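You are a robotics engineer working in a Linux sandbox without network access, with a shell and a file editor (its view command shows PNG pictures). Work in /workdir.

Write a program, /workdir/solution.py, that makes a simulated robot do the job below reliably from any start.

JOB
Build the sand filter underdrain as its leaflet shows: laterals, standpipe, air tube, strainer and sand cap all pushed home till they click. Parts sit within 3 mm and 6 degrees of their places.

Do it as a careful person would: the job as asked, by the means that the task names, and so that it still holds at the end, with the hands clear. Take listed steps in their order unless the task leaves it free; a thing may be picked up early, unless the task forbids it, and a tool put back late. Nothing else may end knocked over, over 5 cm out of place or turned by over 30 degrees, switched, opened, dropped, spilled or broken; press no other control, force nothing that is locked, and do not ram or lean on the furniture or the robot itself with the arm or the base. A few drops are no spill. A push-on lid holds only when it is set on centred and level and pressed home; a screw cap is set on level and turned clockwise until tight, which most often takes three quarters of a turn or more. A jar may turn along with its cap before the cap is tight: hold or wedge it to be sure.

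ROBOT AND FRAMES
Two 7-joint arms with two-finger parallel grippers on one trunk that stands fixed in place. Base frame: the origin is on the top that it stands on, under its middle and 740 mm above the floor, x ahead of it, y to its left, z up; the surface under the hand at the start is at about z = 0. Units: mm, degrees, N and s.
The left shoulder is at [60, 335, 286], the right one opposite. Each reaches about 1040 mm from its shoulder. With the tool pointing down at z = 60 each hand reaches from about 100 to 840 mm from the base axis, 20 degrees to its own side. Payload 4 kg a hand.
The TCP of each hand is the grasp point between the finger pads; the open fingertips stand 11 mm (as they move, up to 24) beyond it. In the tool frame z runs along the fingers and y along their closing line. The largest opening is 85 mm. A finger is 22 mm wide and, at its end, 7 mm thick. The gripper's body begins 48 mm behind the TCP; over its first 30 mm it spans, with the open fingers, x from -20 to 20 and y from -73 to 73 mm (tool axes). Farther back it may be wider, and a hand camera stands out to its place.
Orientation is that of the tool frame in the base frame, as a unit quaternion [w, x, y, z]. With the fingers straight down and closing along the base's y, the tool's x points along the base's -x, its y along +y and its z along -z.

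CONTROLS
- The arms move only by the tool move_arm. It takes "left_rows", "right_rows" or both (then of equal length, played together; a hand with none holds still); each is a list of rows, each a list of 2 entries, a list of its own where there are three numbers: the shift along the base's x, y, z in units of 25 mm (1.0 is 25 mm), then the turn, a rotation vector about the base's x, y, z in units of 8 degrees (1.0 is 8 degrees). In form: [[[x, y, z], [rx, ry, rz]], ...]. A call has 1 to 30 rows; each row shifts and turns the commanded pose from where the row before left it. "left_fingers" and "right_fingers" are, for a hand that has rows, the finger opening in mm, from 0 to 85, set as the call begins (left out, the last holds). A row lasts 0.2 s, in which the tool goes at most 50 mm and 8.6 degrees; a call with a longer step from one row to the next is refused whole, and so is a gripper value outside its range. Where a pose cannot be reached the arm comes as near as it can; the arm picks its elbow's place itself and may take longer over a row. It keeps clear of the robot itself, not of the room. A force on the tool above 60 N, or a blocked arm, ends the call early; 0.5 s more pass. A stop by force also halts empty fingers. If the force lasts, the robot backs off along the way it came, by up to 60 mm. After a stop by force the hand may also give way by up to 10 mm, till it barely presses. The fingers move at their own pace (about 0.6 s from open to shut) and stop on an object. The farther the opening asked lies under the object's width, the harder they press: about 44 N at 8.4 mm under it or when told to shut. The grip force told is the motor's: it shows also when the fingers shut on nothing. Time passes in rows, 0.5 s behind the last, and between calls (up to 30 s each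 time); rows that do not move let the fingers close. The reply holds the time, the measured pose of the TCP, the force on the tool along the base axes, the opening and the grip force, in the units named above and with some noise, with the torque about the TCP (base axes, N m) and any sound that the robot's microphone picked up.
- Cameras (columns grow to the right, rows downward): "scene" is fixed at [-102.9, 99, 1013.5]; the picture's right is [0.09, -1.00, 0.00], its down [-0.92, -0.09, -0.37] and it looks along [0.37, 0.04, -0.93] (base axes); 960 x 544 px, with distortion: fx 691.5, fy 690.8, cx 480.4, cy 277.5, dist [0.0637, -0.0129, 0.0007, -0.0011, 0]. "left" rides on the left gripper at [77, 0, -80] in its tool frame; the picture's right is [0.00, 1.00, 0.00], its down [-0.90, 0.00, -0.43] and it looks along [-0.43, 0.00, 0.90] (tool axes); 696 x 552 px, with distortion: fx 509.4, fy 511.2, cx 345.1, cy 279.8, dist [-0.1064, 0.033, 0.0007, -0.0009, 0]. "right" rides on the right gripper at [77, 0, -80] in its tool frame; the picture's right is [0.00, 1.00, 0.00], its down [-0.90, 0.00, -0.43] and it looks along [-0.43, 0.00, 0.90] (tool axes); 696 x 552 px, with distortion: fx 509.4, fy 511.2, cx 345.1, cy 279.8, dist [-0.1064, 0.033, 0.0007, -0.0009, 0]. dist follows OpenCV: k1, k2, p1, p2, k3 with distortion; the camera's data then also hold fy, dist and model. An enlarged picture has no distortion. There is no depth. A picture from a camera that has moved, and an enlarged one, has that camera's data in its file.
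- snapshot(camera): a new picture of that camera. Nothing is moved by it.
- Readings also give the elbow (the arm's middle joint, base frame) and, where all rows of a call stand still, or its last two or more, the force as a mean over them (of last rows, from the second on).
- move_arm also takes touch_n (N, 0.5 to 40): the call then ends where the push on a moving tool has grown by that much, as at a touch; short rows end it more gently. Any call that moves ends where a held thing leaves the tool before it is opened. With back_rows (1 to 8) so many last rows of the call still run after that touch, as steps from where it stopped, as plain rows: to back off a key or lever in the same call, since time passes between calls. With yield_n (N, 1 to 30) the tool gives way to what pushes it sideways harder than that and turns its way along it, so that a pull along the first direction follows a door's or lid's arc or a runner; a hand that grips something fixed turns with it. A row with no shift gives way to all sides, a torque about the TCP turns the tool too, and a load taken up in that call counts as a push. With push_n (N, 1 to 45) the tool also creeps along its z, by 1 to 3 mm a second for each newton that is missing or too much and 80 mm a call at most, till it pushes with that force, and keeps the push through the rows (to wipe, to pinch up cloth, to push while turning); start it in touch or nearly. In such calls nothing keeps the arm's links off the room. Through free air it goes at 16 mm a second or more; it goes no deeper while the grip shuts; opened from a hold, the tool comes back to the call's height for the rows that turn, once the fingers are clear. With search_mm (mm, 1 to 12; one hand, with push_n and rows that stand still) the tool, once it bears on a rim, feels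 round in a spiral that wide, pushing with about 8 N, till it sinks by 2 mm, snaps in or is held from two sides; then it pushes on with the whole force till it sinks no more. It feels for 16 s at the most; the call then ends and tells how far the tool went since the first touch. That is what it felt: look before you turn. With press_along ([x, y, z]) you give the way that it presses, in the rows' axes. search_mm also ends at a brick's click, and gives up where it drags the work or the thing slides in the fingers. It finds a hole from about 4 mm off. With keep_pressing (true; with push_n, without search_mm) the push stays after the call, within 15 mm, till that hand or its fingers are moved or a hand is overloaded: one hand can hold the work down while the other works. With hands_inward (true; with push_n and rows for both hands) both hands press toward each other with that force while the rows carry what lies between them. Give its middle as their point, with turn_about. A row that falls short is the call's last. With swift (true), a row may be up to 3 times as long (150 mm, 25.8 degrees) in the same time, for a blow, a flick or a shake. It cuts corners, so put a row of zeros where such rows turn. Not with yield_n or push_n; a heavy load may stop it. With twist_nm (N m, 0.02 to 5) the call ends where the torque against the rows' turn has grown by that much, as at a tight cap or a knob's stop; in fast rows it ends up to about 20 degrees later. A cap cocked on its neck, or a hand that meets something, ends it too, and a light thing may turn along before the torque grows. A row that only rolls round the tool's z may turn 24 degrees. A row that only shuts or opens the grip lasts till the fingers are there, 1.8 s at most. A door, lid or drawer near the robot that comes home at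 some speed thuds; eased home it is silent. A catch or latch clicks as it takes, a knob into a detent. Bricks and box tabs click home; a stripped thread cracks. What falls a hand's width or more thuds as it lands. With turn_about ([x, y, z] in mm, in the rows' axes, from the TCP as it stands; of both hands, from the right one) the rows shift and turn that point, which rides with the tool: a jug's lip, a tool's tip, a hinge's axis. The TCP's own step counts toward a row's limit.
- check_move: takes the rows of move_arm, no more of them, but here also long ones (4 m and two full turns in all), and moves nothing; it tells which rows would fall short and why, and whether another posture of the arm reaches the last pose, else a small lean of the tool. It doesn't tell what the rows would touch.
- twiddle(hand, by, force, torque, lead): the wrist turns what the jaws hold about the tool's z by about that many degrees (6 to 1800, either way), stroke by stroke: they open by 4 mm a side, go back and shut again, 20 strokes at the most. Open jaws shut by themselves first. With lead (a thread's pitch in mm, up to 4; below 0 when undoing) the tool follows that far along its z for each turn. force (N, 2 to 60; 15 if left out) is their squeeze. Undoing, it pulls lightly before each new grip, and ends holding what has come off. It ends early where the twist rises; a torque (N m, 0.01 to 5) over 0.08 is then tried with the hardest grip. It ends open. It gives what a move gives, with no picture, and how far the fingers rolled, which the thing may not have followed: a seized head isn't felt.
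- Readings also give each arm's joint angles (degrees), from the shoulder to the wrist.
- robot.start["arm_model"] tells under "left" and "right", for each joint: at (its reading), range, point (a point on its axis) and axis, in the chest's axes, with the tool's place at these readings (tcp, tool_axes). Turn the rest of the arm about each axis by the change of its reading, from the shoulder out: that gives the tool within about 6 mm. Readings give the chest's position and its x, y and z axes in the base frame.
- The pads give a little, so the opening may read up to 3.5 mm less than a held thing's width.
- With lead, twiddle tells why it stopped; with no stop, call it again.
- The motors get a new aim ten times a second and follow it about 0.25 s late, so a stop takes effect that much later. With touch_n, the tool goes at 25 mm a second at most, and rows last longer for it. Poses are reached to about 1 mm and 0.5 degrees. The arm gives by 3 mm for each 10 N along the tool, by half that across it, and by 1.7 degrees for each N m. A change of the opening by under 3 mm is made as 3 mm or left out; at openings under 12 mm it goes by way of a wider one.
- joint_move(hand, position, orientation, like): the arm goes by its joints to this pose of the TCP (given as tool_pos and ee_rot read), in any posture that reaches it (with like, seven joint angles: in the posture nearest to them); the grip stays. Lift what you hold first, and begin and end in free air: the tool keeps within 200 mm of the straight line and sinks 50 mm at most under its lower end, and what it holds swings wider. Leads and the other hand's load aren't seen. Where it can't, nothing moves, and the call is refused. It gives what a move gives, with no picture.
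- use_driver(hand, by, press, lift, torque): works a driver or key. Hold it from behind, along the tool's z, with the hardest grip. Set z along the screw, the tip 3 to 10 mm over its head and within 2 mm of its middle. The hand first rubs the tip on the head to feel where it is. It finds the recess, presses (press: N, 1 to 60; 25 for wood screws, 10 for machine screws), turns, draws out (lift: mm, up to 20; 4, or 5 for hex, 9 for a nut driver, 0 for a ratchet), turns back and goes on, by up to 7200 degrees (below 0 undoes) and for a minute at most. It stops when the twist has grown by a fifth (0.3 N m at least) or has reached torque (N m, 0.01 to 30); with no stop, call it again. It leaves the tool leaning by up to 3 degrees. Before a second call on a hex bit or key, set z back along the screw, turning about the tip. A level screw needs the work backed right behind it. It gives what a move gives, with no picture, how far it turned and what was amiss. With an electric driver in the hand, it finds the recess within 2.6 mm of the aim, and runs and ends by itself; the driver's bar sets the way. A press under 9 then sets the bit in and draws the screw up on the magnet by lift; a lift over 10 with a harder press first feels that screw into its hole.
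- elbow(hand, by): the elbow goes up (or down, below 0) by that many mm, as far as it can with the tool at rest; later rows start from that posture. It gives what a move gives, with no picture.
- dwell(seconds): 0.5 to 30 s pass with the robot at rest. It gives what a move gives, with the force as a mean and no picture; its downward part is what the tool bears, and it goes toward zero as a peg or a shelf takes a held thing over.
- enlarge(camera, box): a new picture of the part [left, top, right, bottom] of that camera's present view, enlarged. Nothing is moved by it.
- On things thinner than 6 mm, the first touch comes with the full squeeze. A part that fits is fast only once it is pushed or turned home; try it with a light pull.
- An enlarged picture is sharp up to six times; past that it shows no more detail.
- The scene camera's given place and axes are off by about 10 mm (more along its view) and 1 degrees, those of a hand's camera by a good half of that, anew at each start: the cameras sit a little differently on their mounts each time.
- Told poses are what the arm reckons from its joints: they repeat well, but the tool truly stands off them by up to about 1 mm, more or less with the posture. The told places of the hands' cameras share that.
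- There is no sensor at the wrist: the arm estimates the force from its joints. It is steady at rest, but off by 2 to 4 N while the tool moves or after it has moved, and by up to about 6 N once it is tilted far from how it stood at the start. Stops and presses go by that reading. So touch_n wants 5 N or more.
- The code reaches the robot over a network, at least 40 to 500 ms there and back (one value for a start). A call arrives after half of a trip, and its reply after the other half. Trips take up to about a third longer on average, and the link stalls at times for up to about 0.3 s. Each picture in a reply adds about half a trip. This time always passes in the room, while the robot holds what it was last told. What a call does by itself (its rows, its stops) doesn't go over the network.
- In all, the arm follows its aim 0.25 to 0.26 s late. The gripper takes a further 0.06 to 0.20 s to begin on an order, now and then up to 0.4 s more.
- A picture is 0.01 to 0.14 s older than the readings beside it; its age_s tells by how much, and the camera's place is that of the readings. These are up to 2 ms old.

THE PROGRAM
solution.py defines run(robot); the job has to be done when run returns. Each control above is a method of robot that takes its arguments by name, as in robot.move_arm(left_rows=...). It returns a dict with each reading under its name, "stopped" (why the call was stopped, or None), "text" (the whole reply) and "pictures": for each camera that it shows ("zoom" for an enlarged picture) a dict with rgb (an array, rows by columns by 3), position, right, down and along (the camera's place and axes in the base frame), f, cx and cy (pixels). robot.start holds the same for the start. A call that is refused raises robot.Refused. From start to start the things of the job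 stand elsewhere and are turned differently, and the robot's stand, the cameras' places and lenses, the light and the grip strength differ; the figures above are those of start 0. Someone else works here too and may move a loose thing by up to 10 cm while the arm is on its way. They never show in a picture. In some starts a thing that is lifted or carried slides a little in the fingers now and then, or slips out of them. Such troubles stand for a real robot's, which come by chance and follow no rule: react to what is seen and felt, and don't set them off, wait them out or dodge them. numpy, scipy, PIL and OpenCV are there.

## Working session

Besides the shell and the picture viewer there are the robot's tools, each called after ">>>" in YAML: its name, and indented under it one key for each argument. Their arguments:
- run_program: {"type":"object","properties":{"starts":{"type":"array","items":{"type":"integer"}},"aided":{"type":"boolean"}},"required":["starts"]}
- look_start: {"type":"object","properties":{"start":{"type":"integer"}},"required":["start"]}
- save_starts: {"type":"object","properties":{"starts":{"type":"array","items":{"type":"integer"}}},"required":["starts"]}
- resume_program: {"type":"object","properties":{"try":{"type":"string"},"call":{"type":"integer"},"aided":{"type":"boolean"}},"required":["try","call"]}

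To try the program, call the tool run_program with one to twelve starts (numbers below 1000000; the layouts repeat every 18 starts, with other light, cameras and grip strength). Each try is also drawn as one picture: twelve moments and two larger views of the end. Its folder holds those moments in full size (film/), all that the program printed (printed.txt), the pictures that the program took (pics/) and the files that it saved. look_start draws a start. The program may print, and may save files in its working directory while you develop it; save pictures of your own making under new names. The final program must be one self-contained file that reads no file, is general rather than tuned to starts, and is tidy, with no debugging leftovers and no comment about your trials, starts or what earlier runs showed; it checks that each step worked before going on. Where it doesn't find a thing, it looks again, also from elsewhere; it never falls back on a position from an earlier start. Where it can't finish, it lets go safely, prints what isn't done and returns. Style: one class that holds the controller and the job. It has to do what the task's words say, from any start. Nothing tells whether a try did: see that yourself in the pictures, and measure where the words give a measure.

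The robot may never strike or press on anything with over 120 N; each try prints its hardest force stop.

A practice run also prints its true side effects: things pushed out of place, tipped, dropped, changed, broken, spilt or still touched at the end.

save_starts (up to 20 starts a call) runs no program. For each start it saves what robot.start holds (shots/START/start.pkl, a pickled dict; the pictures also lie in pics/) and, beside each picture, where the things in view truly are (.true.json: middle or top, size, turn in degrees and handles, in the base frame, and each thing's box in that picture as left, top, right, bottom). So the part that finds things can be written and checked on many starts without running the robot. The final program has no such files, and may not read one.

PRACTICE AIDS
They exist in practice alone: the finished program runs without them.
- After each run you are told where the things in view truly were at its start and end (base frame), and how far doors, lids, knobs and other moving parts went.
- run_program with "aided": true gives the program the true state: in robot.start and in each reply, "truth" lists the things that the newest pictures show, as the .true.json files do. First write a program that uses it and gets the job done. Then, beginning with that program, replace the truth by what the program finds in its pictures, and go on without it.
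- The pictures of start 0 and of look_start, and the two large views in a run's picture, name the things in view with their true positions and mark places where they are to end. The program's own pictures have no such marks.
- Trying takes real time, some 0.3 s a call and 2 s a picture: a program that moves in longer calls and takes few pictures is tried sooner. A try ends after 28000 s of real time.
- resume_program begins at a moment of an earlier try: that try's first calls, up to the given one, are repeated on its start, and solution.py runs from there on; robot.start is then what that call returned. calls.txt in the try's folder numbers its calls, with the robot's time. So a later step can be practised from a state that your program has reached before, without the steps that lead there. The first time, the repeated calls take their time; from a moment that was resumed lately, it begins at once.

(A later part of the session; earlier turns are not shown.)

>>> run_program:
  starts: [0,3]
  aided: true

```text
start 0: the program ran to its end; ended at 228 s after 139 calls; force stops 0; side effects: none; picture: runs/017_start0/film.png
truly, at the start (base frame, mm): tube brace middle [208.0, 89.0, 15.0], turned -62.0 degrees; diffuser basket middle [434.0, -24.0, 34.0], turned 149.0 degrees; slotted lateral middle [212.0, 352.0, 27.0], turned 0.0 degrees; slotted lateral middle [264.0, 352.0, 27.0], turned 0.0 degrees; slotted lateral middle [316.0, 352.0, 27.0], turned 0.0 degrees; slotted lateral middle [368.0, 352.0, 27.0], turned 0.0 degrees; slotted lateral middle [420.0, 352.0, 27.0], turned 0.0 degrees; slotted lateral middle [472.0, 352.0, 27.0], turned 0.0 degrees; grey standpipe middle [320.0, -172.0, 31.0], turned -90.0 degrees; air tube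 middle [489.0, -66.0, 27.0], turned 180.0 degrees; air strainer middle [484.0, 167.0, 17.0], turned -103.0 degrees; sand cap middle [213.0, 190.0, 18.0], turned -81.0 degrees; underdrain hub middle [320.0, 110.0, 44.0], turned -90.0 degrees; underdrain board middle [340.0, 110.0, 14.0], turned -90.0 degrees; underdrain leaflet middle [619.0, 10.0, 133.0], turned -90.0 degrees; vacuum head leaflet middle [619.0, 440.0, 133.0], turned -90.0 degrees
truly, at the end (base frame, mm): tube brace middle [209.0, -64.0, 15.0], turned -60.0 degrees; diffuser basket middle [453.0, -47.0, 39.0], turned 147.0 degrees; slotted lateral middle [212.0, 352.0, 27.0], turned 0.0 degrees; slotted lateral middle [420.0, 352.0, 27.0], turned 0.0 degrees; slotted lateral middle [472.0, 352.0, 27.0], turned 0.0 degrees; grey standpipe middle [320.0, -172.0, 31.0], turned -90.0 degrees; air tube middle [489.0, -66.0, 27.0], turned 180.0 degrees; air strainer middle [400.0, 241.0, 22.0], turned -70.0 degrees; sand cap middle [213.0, 190.0, 18.0], turned -81.0 degrees; underdrain hub middle [320.0, 110.0, 44.0], turned -90.0 degrees; underdrain leaflet middle [619.0, 10.0, 133.0], turned -90.0 degrees; underdrain board middle [340.0, 110.0, 14.0], turned -90.0 degrees; teal swim shirt middle [304.0, -369.0, 11.0], its own corners (two of the hem, then the upper outer ends) [[280.0, -249.0, 13.0], [346.0, -251.0, 9.0], [374.0, -338.0, 9.0], [232.0, -336.0, 11.0]], the middle of its top edge [302.0, -244.0, 8.0], 27% lying open; kit box leaflet middle [504.0, -410.0, 121.0], turned -90.0 degrees; silver electrode plate middle [165.0, -535.0, 71.0], turned -90.0 degrees; kitchen scale tare button middle [745.0, -324.0, 29.0], slid to -0.0 (shut 0.0, open 2.0)
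truly, parts that move: kitchen scale tare button slides from 0 (shut) to 2 (open) mm: -0 at the start, -0 to -0 on the way, -0 at the end
/workdir/runs/017_start0
the left arm was stopped on its way: stopped (left hand): the held thing left the tool; the commanded pose is now the measured one
on, another exception occurred:

Traceback (most recent call last):
  File "/workdir/dev/harness.py", line 103, in go
    try: (body or B.build)(b)
         ~~~~~~~~~~~~~~~~~^^^
  File "/workdir/dev/main.py", line 1421, in build
    self.recover()
    ~~~~~~~~~~~~^^
  File "/workdir/dev/harness.py", line 43, in g
    r=f(*a,**k)
  File "/workdir/dev/main.py", line 1407, in recover
    self.check_load(hand)
    ~~~~~~~~~~~~~~~^^^^^^
  File "/workdir/dev/main.py", line 1187, in check_load
    raise Trouble(f"the {thing.kind} is not in the fingers")
RuntimeError: the basket is not in the fingers

END t 228.2 undone ['lateral', 'lateral', 'lateral', 'lateral', 'lateral', 'lateral', 'standpipe', 'air tube', 'brace', 'basket', 'strainer', 'cap']

start 3: the program ran to its end; ended at 768 s after 528 calls; force stops 0; side effects: none; picture: runs/017_start3/film.png
truly, at the start (base frame, mm): tube brace middle [414.0, -52.0, 15.0], turned -17.0 degrees; diffuser basket middle [257.0, -147.0, 34.0], turned 69.0 degrees; slotted lateral middle [212.0, 302.0, 27.0], turned 0.0 degrees; slotted lateral middle [264.0, 302.0, 27.0], turned 0.0 degrees; slotted lateral middle [316.0, 302.0, 27.0], turned 0.0 degrees; slotted lateral middle [368.0, 302.0, 27.0], turned 0.0 degrees; slotted lateral middle [420.0, 302.0, 27.0], turned 0.0 degrees; slotted lateral middle [472.0, 302.0, 27.0], turned 0.0 degrees; grey standpipe middle [320.0, -222.0, 31.0], turned -90.0 degrees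; air tube middle [489.0, -116.0, 27.0], turned 180.0 degrees; air strainer middle [184.0, 95.0, 17.0], turned -140.0 degrees; sand cap middle [232.0, -64.0, 18.0], turned 40.0 degrees; underdrain hub middle [320.0, 60.0, 44.0], turned -90.0 degrees; vacuum head leaflet middle [619.0, 390.0, 133.0], turned -90.0 degrees; underdrain board middle [340.0, 60.0, 14.0], turned -90.0 degrees; underdrain leaflet middle [619.0, -40.0, 133.0], turned -90.0 degrees
truly, at the end (base frame, mm): tube brace middle [309.0, 60.0, 215.0], turned -91.0 degrees; diffuser basket middle [321.0, 61.0, 246.0], turned 24.0 degrees; slotted lateral middle [212.0, 302.0, 27.0], turned 0.0 degrees; slotted lateral middle [264.0, 302.0, 27.0], turned 0.0 degrees; slotted lateral middle [316.0, 302.0, 27.0], turned 0.0 degrees; slotted lateral middle [368.0, 302.0, 27.0], turned 0.0 degrees; slotted lateral middle [420.0, 302.0, 27.0], turned 0.0 degrees; slotted lateral middle [472.0, 302.0, 27.0], turned 0.0 degrees; grey standpipe middle [321.0, 60.0, 175.0], turned 35.0 degrees; air tube middle [285.0, 61.0, 171.0], turned -13.0 degrees; air strainer middle [285.0, 61.0, 290.0], turned -144.0 degrees; sand cap middle [232.0, -64.0, 18.0], turned 40.0 degrees; underdrain hub middle [321.0, 60.0, 44.0], turned -91.0 degrees; underdrain board middle [340.0, 60.0, 14.0], turned -90.0 degrees; kit box leaflet middle [504.0, -460.0, 121.0], turned -90.0 degrees; teal swim shirt middle [304.0, -419.0, 11.0], its own corners (two of the hem, then the upper outer ends) [[280.0, -299.0, 13.0], [346.0, -301.0, 9.0], [374.0, -388.0, 9.0], [232.0, -386.0, 11.0]], the middle of its top edge [302.0, -294.0, 8.0], 27% lying open
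/workdir/runs/017_start3
the brace is not in the fingers
Traceback (most recent call last):
  File "/workdir/dev/harness.py", line 103, in go
    try: (body or B.build)(b)
         ~~~~~~~~~~~~~~~~~^^^
  File "/workdir/dev/main.py", line 1418, in build
    self.next_move()
    ~~~~~~~~~~~~~~^^
  File "solution.py", line 13, in next_move
    if cnt[0]>7: raise SystemError('enough')
                 ^^^^^^^^^^^^^^^^^^^^^^^^^^^
SystemError: enough

END t 768.1 undone ['strainer', 'cap']
```

```bash
cd /workdir/runs; cut -c1-330 017_start3/log.txt
```

```text
   0    0.0 get_bearings left
   9   25.8   settle board 0.70 0.91 [326.9  65.6   8.1] [0. 0. 1.] 
   9   25.8   settle hub 0.81 1.00 [309.3  65.9   8.8] [0. 0. 1.] err [-10.7   6.   -0.2] tilt 0.1/0
  23   52.0   calib left [320.2  61.3   8.8] [np.float64(0.84), np.float64(0.83), np.float64(0.81), np.float64(0.81)] err [ 0.1  1.3 -0.2] tilt 0.1/0
  23   52.0   calib left [320.2  61.3   8.8] [np.float64(0.84), np.float64(0.83), np.float64(0.81), np.float64(0.81)] err [ 0.1  1.3 -0.2] tilt 0.1/0
  23   52.0 get_bearings right
  46   94.8   calib right [319.6  59.5   8.8] [np.float64(0.84), np.float64(0.83), np.float64(0.8), np.float64(0.82)] err [-0.6 -0.5 -0.2] tilt 0.2/0
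  46   94.8   calib right [319.6  59.6   8.8] [np.float64(0.83), np.float64(0.83), np.float64(0.8), np.float64(0.82)] err [-0.6 -0.5 -0.2] tilt 0.2/0
  46   94.8 ==== next_move
  46   94.8 look_over right
  50  102.4   track 0.84 0.83 0.81 0.81 0.84 0.83 0.81 0.81 0.84 0.83 0.80 0.82 0.83 0.83 0.80 0.82 0.60 0.83 hub [319.4  59.4   9. ] lost ['standpipe', 'air tube', 'brace', 'basket', 'strainer', 'cap']
  51  102.4   settle standpipe 0.73 0.97 [ 199.3 -223.6   31.3] [ 1.  0. -0.] err [-0.7 -1.5  0.1] tilt 90.1/90
  52  102.4   settle air tube 0.95 1.00 [ 488.1 -233.4   27.2] [ 0.  1. -0.] err [-0.8 -1.4 -0. ] tilt 90.1/90
  53  102.4   settle brace 0.88 1.00 [417.2 -41.4   8.8] [0. 0. 1.] err [-0.1 -0.4 -0.2] tilt 0.1/0
  54  102.4   settle basket 0.69 0.92 [ 255.8 -152.6    3.8] [0. 0. 1.] err [-1.2 -4.8 -5.2] tilt 1.8/0
  55  102.4   settle strainer 0.85 1.00 [192.6 101.7  17. ] [-0.8 -0.6  0. ] err [-1.5 -1.5  0. ] tilt 89.8/90
  56  102.4   settle cap 0.92 1.00 [230.9 -65.5   8.9] [0. 0. 1.] err [-1.1 -1.5 -0.1] tilt 0.1/0
  56  102.4 fit_part standpipe
  56  102.4 grasp standpipe right cost 94 lean 45 q[  41   61   53   93  -35   97 -154]
  62  117.2   settle standpipe 0.88 0.75 [ 200.  -221.9   31.4] [ 1. -0. -0.] err [ 0.  0. -0.] tilt 90.2/90
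  68  127.3   lifted w 31.6
  71  135.4 insert right [ 0.  0. 50.] None False
  73  136.7   grip [np.float64(0.84)] d [-0.4  0.5  1.5  0.1 -0.4 -0.1] err [-1.3 -0.7 -0.2] tilt 0.9/1
  73  136.7   seat [np.float64(0.74)] d [-0.3  0.3 -1.  -0.1 -0.2  0.3] err [-0.8 -0.3 -1. ] tilt 0.2/0
  78  143.0   grip [np.float64(0.88)] d [ 0.4 -0.2 -0.2  0.1  0.5 -0.1] err [-1.4 -0.  -1.1] tilt 0.7/0
  78  143.0   seat [np.float64(0.7)] d [ 0.1 -0.3  0.1 -0.1 -0.1 -0.4] err [-0.7 -0.6 -0.9] tilt 0.3/0
  95  162.8   HEARD snap
  96  164.3   drive 21.3/2(0.7,2) 19.3/2(1.0,1) 15.8/1(0.2,1) 12.8/2(0.3,1) 10.0/2(0.3,1) 7.0/2(0.5,2) 3.8/2(0.6,1) 0.6/1(0.7,1) -2.2/1(0.8,1) -2.6/6(0.9,2) -2.7/12(1.0,3) -2.8/18(0.8,2) -2.9/24(0.9,3) -4.0/26(0.8,5) -3.9/2(0.9,2) clicked True str 57 q [ 28  40   0  98 -46  67 -44]
  98  168.1 ==== next_move
  98  168.1 look_over right
 104  178.2   track 0.93 0.82 0.97 0.82 0.85 0.87 0.95 hub [319.6  59.8   9. ] lost []
 104  178.2 fit_part air tube
 104  178.2 grasp air tube right cost 70 lean 45 q[  47   61    0   64   29   91 -146]
 111  188.3   settle air tube 0.92 0.67 [ 488.1 -232.5   26.4] [0. 1. 0.] err [-0.8 -0.5 -0.4] tilt 89.9/90
 117  198.3   lifted w 7.6
 122  213.8 insert right [-36.   0.  46.] None False
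 124  215.1   grip [np.float64(0.98)] d [ 1.1  0.4  0.4 -0.3  0.4  0.3] err [-1.  -0.1 -0.5] tilt 0.5/179
 124  215.1   seat [np.float64(0.78)] d [ 0.1  0.4 -0.6  0.1 -0.  -0.4] err [-0.2  0.2 -0.6] tilt 0.1/0
 129  221.4   grip [np.float64(0.93)] d [-0.2 -0.2  0.9 -0.  -0.4  0. ] err [-1.1 -0.5 -1.3] tilt 0.4/179
 129  221.4   seat [np.float64(0.78)] d [-0.6  0.1  0.1  0.  -0.   0.1] err [-0.9  0.3 -0.5] tilt 0.1/0
 138  232.5   drive 21.2/1(0.2,1) 18.7/0(0.1,2) 15.8/1(0.1,3) 14.7/5(0.3,2) 14.7/11(0.6,3) 14.7/2(0.4,2) clicked False str 54 q [88 42  0 93 41 75 41]
 141  235.1   grip [np.float64(0.93)] d [-0.   0.3  0.5 -0.1 -0.4  0.1] err [-1.2 -0.5 -2.4] tilt 0.5/179
 141  235.1   seat [np.float64(0.8)] d [ 0.1  0.   0.   0.1 -0.  -0.1] err [-0.8  0.3 -0.5] tilt 0.2/0
 146  240.0   grip [np.float64(0.93)] d [-0.1 -0.3  0.5  0.  -0.4 -0. ] err [-1.3 -0.2 -2.6] tilt 0.4/178
 146  240.0   seat [np.float64(0.8)] d [-0.1 -0.1  0.   0.  -0.   0. ] err [-0.9  0.3 -0.4] tilt 0.2/0
 155  251.1   drive 21.9/2(0.5,1) 19.2/1(0.6,1) 16.2/1(0.2,1) 14.3/4(0.3,1) 14.2/12(0.7,2) 14.8/2(0.9,0) clicked False str 55 q [87 42 -1 92 41 75 42]
 158  253.6   grip [np.float64(0.91)] d [ 0.   0.2  0.6 -0.  -0.3  0. ] err [-2.3  0.  -3.4] tilt 0.4/178
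 158  253.6   seat [np.float64(0.8)] d [ 0.2 -0.   0.2  0.  -0.  -0.1] err [-0.7  0.3 -0.2] tilt 0.2/0
 162  257.6   grip [np.float64(0.93)] d [-0.2 -0.3  0.3 -0.  -0.4  0. ] err [-2.6 -0.2 -3.3] tilt 0.6/178
 162  257.6   seat [np.float64(0.8)] d [-0.1 -0.1 -0.2 -0.   0.   0.1] err [-0.8  0.2 -0.4] tilt 0.2/0
 171  268.5   drive 19.3/1(0.1,1) 16.9/1(0.2,1) 13.8/2(0.4,1) 13.3/8(0.5,1) 13.3/15(0.2,1) 13.4/2(0.9,1) clicked False str 56 q [86 41 -2 93 40 74 42]
 174  271.1   grip [np.float64(0.96)] d [ 0.  -0.3 -1.   0.1  0.3 -0.1] err [-2.2  0.1 -2.1] tilt 0.7/177
 174  271.1   seat [np.float64(0.81)] d [ 0.1 -0.1  0.   0.  -0.  -0.1] err [-0.7  0.1 -0.3] tilt 0.2/0
 179  276.1   grip [np.float64(0.92)] d [ 0.2  0.4  0.6 -0.1 -0.2  0.1] err [-2.6  0.9 -2.6] tilt 0.6/178
 179  276.1   seat [np.float64(0.79)] d [ 0.1  0.4 -0.1 -0.  -0.   0.1] err [-0.6  0.4 -0.4] tilt 0.2/0
 188  287.4   drive 21.2/-0(0.4,1) 18.6/1(0.3,1) 15.8/1(0.2,0) 13.3/2(0.3,1) 13.3/8(0.5,1) 13.2/14(0.6,1) 13.3/1(0.7,0) clicked False str 56 q [87 42 -1 92 40 74 42]
 191  290.1   grip [np.float64(0.93)] d [-0.6  0.4  0.5 -0.1 -0.6  0.1] err [-3.6  1.1 -2.5] tilt 0.6/177
 191  290.1   seat [np.float64(0.81)] d [ 0.  -0.1  0.1  0.   0.  -0. ] err [-0.6  0.3 -0.3] tilt 0.2/0
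 196  295.1   grip [np.float64(0.92)] d [-0.3 -0.4  0.3  0.  -0.4 -0. ] err [-3.4  0.3 -3.1] tilt 0.3/176
 196  295.1   seat [np.float64(0.81)] d [-0.3 -0.1  0.1 -0.   0.  -0. ] err [-0.8  0.2 -0.2] tilt 0.2/0
 215  317.2   HEARD snap
 216  318.8   drive 22.0/0(0.6,0) 18.9/0(0.8,0) 16.4/-0(0.6,1) 13.3/1(0.6,1) 10.5/1(0.8,1) 6.6/0(0.7,2) 4.1/1(0.5,2) 1.1/0(0.6,1) 0.2/4(0.4,1) -0.5/10(0.6,2) -0.9/14(0.7,2) -1.0/21(0.7,2) -1.2/27(1.0,3) -1.5/31(1.0,4) -2.4/36(0.8,2) -4.2/39(2.8,10) -3.8/2(3.4,2) clicked True str 57 q [86 42  0 94 40 71 42]
 218  321.9 ==== next_move
 218  321.9 look_over right
 223  332.3   track 0.93 0.79 0.81 0.85 0.87 0.94 hub [320.1  60.7   9. ] lost []
 223  332.3 fit_part brace
 223  332.3 grasp brace left cost 122 lean 50 q[ 19  37   0 123 -87  37 -32]
 235  352.9   settle brace 0.80 1.00 [417.9 -39.8   9. ] [0. 0. 1.] err [-0.4  1.2  0. ] tilt 0.2/0
 241  362.6   STOP move_arm stopped in row 5 (left hand): the held thing left the tool; the commanded pose is now the measured one
 241  362.6 TROUBLE the brace is not in the fingers
 241  362.6 recover
 244  367.2 ==== next_move
 244  367.2 look_over left
 250  376.9   track 0.91 0.81 0.87 0.88 0.96 hub [320.1  62.3   9. ] lost ['brace']
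 251  376.9   settle brace 0.88 1.00 [416.7 -36.1   8.7] [ 0. -0.  1.] err [-0.3  1.8 -0.3] tilt 0.2/0
 251  376.9 fit_part brace
 251  376.9 grasp brace left cost 124 lean 50 q[ 19  37   0 124 -89  36 -31]
 259  390.0   settle brace 0.80 1.00 [417.3 -37.5   9. ] [0. 0. 1.] err [0.3 0.5 0. ] tilt 0.2/0
 265  400.2   lifted w 39.2
 269  408.2 insert left [  0.   0. 204.] None False
 271  409.4   grip [np.float64(0.82)] d [-0.2 -1.1 -0.6 -0.1 -0.  -0.6] err [0.3 0.6 0.7] tilt 0.6/0
 271  409.4   seat [np.float64(0.72)] d [ 0.6 -0.3 -3.4  0.   0.1 -0.5] err [-0.5  1.  -3.4] tilt 0.1/0
 276  416.0   grip [np.float64(0.84)] d [ 0.1  0.2  0.4 -0.1  0.1 -0.2] err [1.  0.9 0.2] tilt 0.4/0
 276  416.0   seat [np.float64(0.72)] d [ 0.3  0.1 -0.3  0.1  0.1  0.1] err [-0.4  1.2 -3.7] tilt 0.1/0
 333  483.3   drive 92.7/-0(0.1,1) 91.6/-0(0.3,1) 90.2/-0(0.2,1) 89.0/-0(0.3,1) 87.4/0(0.3,1) 85.8/0(0.5,0) 84.5/0(0.4,1) 83.0/-0(0.3,0) 81.5/-0(0.3,0) 80.0/-0(0.3,0) 78.9/0(0.6,1) 77.4/0(0.4,1) 76.2/0(0.5,1) 75.0/-0(0.4,0) 72.9/-0(0.5,1) 71.9/-0(0.4,1) 70.7/-0(0.5,1) 68.7/0(0.3,1) 67.7/1(0.6,1) 66.6/1(0.5,1) 65.1/1(0.5,0) 63.8/
 335  486.2 ==== next_move
 335  486.2 look_over left
 341  494.9   track 0.90 0.70 0.87 0.89 0.95 hub [320.   62.1   9. ] lost []
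 341  494.9 fit_part basket
 341  494.9 grasp basket right cost 55 lean 50 q[ 22  44   0  99 -14  76 -16]
 352  512.7   settle basket 0.87 1.00 [ 257.  -147.4    9.6] [0. 0. 1.] err [ 0.  -0.4  0.6] tilt 0.0/0
 358  524.0   lifted w 50.4
 361  529.9 insert right [  0.   0. 216.] None False
 363  531.1   grip [np.float64(0.86)] d [ 0.7  0.5  0.5  0.2  1.  -0.1] err [-0.5  0.  -0.4] tilt 1.3/0
 363  531.1   seat [np.float64(0.69)] d [ 1.3 -3.3 -2.8 -0.   0.  -0.8] err [ 0.2 -2.3 -2.8] tilt 0.0/0
 368  537.6   grip [np.float64(0.84)] d [ 0.4  0.1 -1.7 -0.1  0.2  0.1] err [-0.  -1.7  0.4] tilt 0.3/1
 368  537.6   seat [np.float64(0.63)] d [ 0.8 -1.   0.4  0.  -0.  -0.8] err [ 1.1 -3.2 -2.4] tilt 0.0/0
 417  594.7   drive 79.9/1(0.2,1) 79.0/1(0.2,1) 77.7/1(0.0,1) 76.3/1(0.2,1) 75.0/1(0.4,1) 72.5/1(0.3,1) 71.6/0(0.3,1) 70.4/1(0.1,1) 69.1/1(0.3,2) 68.0/1(0.4,1) 66.0/1(0.3,1) 64.7/1(0.5,1) 63.1/0(0.4,1) 62.2/1(0.5,1) 60.7/1(0.3,1) 59.6/0(0.5,1) 58.0/0(0.5,1) 56.7/0(0.7,2) 55.0/1(0.7,2) 53.3/1(0.5,1) 47.8/2(0.6,1) 41.3/1(0.6,1) 36
 419  597.8 ==== next_move
 419  597.8 look_over right
 425  606.8   track 0.94 0.75 0.88 0.94 hub [320.2  59.7   9. ] lost []
 425  606.8 fit_part strainer
 425  606.8 park strainer
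 425  606.8 grasp strainer left cost 22 lean -50 q[-12  49 -27 122 -23  49 149]
 437  630.7   settle strainer 0.91 1.00 [194.9 102.3  17.9] [-0.8 -0.6  0. ] err [-0.3  1.2  0.9] tilt 89.9/90
 443  640.4   lifted w 15.9
 443  640.4 put_down left .. ..
 450  653.0   grip [np.float64(0.72)] d [ 0.2 -0.3 -0.2 -0.1 -2.2  0.1] err [-0.2  0.7 -0.3] tilt 92.1/91
 458  665.1 ==== next_move
 458  665.1 look_over left
 464  679.4   track 0.72 0.92 0.77 0.77 0.95 hub [320.3  62.    9. ] lost []
 464  679.4 fit_part strainer
 464  679.4 grasp strainer left cost 96 lean 45 q[  73   73    0   37   32  103 -136]
 472  691.7   settle strainer 0.91 1.00 [405.4 -78.3  18.1] [-0.5 -0.9  0. ] err [0.  1.4 1.1] tilt 90.0/90
 478  701.5   lifted w 15.6
 483  715.8 insert left [-36.   0. 266.] None False
 485  717.2   grip [np.float64(0.96)] d [-1.4  1.  -0.   0.  -0.4 -0. ] err [0.  0.7 0.2] tilt 0.8/0
 485  717.2   seat [np.float64(0.73)] d [ 0.5 -0.9 -3.6 -0.   0.1 -0.2] err [-0.5  1.1 -3.6] tilt 0.1/0
 490  723.6   grip [np.float64(0.94)] d [ 0.   0.1  0.2 -0.  -0.3  0. ] err [0.1 0.2 0.9] tilt 0.2/1
 490  723.6   seat [np.float64(0.75)] d [ 0.3  0.2  0.  -0.   0.  -0.2] err [-0.3  1.2 -3.6] tilt 0.1/0
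 500  735.8   drive 16.9/0(0.4,1) 13.8/1(0.4,1) 11.2/0(0.3,2) 8.5/1(0.1,1) 6.0/3(0.3,1) 5.9/10(0.6,1) 5.9/1(0.7,0) clicked False str 57 q [80 23 -3 95 34 93 44]
 503  738.4   grip [np.float64(0.92)] d [ 0.   0.2  0.1 -0.   0.1  0. ] err [-0.8  0.3  0.6] tilt 0.3/1
 503  738.4   seat [np.float64(0.69)] d [-0.   0.1  0.7 -0.   0.  -0.2] err [-0.3  1.2 -2.8] tilt 0.1/0
 508  743.2   grip [np.float64(0.92)] d [-0.4  0.2 -0.2  0.1 -0.  -0.1] err [-0.8  0.6  0.2] tilt 0.4/1
 508  743.2   seat [np.float64(0.71)] d [ 0.6  1.1  1.6 -0.   0.   0.1] err [ 0.1  2.1 -1.3] tilt 0.2/0
 526  764.9   drive 17.4/1(0.4,0) 14.5/0(0.7,1) 12.8/4(0.9,0) 8.3/1(0.6,1) 5.3/2(0.8,1) 4.1/6(1.1,1) 4.0/13(1.3,3) 3.8/21(1.1,3) 4.0/27(0.8,3) 2.1/31(0.8,5) 1.0/34(0.9,5) -0.7/39(0.9,5) -6.5/30(1.1,4) -11.2/28(0.8,3) -11.5/2(1.8,1) clicked False str 58 q [80 23 -2 97 34 90 43]
 528  768.1 Traceback (most recent call last):
  File "/workdir/dev/harness.py", line 103, in go
    try: (body or B.build)(b)
         ~~~~~~~~~~~~~~~~~^^^
  File "/workdir/dev/main.py", line 1418, in build
    self.next_move()
    ~~~~~~~~~~~~~~^^
  File "solution.py", line 13, in next_move
    if cnt[0]>7: raise SystemError('enough')
                 ^^^^^^^^^^^^^^^^^^^^^^^^^^^
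SystemError: enough

 528  768.1 END cpu 23 undone ['strainer', 'cap']
```

```bash
cd /workdir/runs; cut -c1-200 017_start0/log.txt | sed -n 18,70p
```

```text
  52   87.1   settle standpipe 0.76 0.98 [ 199.9 -171.4   31.2] [ 1. -0. -0.] err [-0.1  0.3 -0.1] tilt 90.1/90
  53   87.1   settle air tube 0.93 1.00 [ 488.6 -182.    26.6] [-0.  1.  0.] err [-0.5 -0.  -0.1] tilt 89.9/90
  54   87.1   settle brace 0.78 1.00 [218.5  95.    8.7] [ 0. -0.  1.] err [ 0.4  0.6 -0.3] tilt 0.2/0
  55   87.1   settle basket 0.73 0.92 [435.8 -25.9   4.6] [-0.  0.  1.] err [ 1.5 -1.5 -4.4] tilt 1.3/0
  56   87.1   settle strainer 0.85 1.00 [486.6 179.4  17. ] [-0.2 -1.   0. ] err [-0.4 -0.2  0.1] tilt 89.9/90
  57   87.1   settle cap 0.86 1.00 [212.6 190.1   8.7] [ 0. -0.  1.] err [-0.4  0.  -0.3] tilt 0.1/0
  57   87.1 park brace
  57   87.1 grasp brace right cost 26 lean 90 q[ 69  34   0 102   0  45 -41]
  63  106.8   settle brace 0.82 1.00 [219.6  95.    8.9] [0. 0. 1.] err [ 1.5  0.6 -0. ] tilt 0.4/0
  69  115.4   lifted w 40.8
  69  115.4 put_down right .. ..
  72  118.7   grip [np.float64(0.79)] d [-0.2  0.5  0.1  0.1 -0.3  0.5] err [ 1.   0.7 -0.1] tilt 0.4/0
  80  129.2 ==== next_move
  80  129.2 look_over right
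  86  136.4   settle lateral 0.61 1.00 [315.8 290.3  26.5] [-0.  1.  0.] err [-0.3  0.3 -0.1] tilt 89.6/90
  87  136.4   settle strainer 0.84 1.00 [488.1 178.9  17.1] [-0.2 -1.   0. ] err [-0.9  0.3  0.1] tilt 89.8/90
  87  136.4   track 0.93 hub [319.9 110.1   9. ] lost []
  87  136.4 park strainer
  87  136.4 grasp strainer left cost -7 lean 45 q[  51   55    0   81   35   78 -145]
 100  163.2   settle strainer 0.89 1.00 [488.2 177.4  16.8] [-0.2 -1.   0. ] err [-0.8 -1.2 -0.1] tilt 89.6/90
 106  171.9   lifted w 15.6
 106  171.9 put_down left .. ..
 111  183.9   grip [np.float64(0.96)] d [ 1.   1.4  0.5 -0.1 -0.3  0.1] err [-0.5 -1.3 -0.3] tilt 0.2/0
 119  194.3 ==== next_move
 119  194.3 look_over left
 123  201.2   track 0.96 0.92 0.80 0.65 0.61 0.62 0.64 0.66 0.64 0.90 0.98 0.74 0.85 0.81 0.98 hub [319.3 108.8   9. ] lost []
 123  201.2 park basket
 123  201.2 grasp basket left cost -42 lean 90 q[  43   38    0   89    0   52 -125]
 129  213.5   settle basket 0.86 1.00 [433.8 -25.7   9. ] [0. 0. 1.] err [-0.2 -1.6  0. ] tilt 0.2/0
 135  222.5   lifted w 52.0
 135  222.5 put_down left .. ..
 136  224.2   STOP joint_move stopped (left hand): the held thing left the tool; the commanded pose is now the measured one
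 136  224.2 TROUBLE the left arm was stopped on its way: stopped (left hand): the held thing left the tool; the commanded pose is now the measured one
 136  224.2 recover
 139  228.2 Traceback (most recent call last):
  File "/workdir/dev/main.py", line 1418, in build
    self.next_move()
    ~~~~~~~~~~~~~~^^
  File "solution.py", line 14, in next_move
    nm()
    ~~^^
  File "/workdir/dev/harness.py", line 97, in next_move
    try: return nm()
                ~~^^
  File "/workdir/dev/main.py", line 1393, in next_move
    return self.park(thing)
           ~~~~~~~~~^^^^^^^
  File "/workdir/dev/harness.py", line 43, in g
    r=f(*a,**k)
  File "/workdir/dev/main.py", line 1366, in park
    self.put_down(way.hand, goals, penalties)
    ~~~~~~~~~~~~~^^^^^^^^^^^^^^^^^^^^^^^^^^^^
  File "/workdir/dev/harness.py", line 43, in g
```

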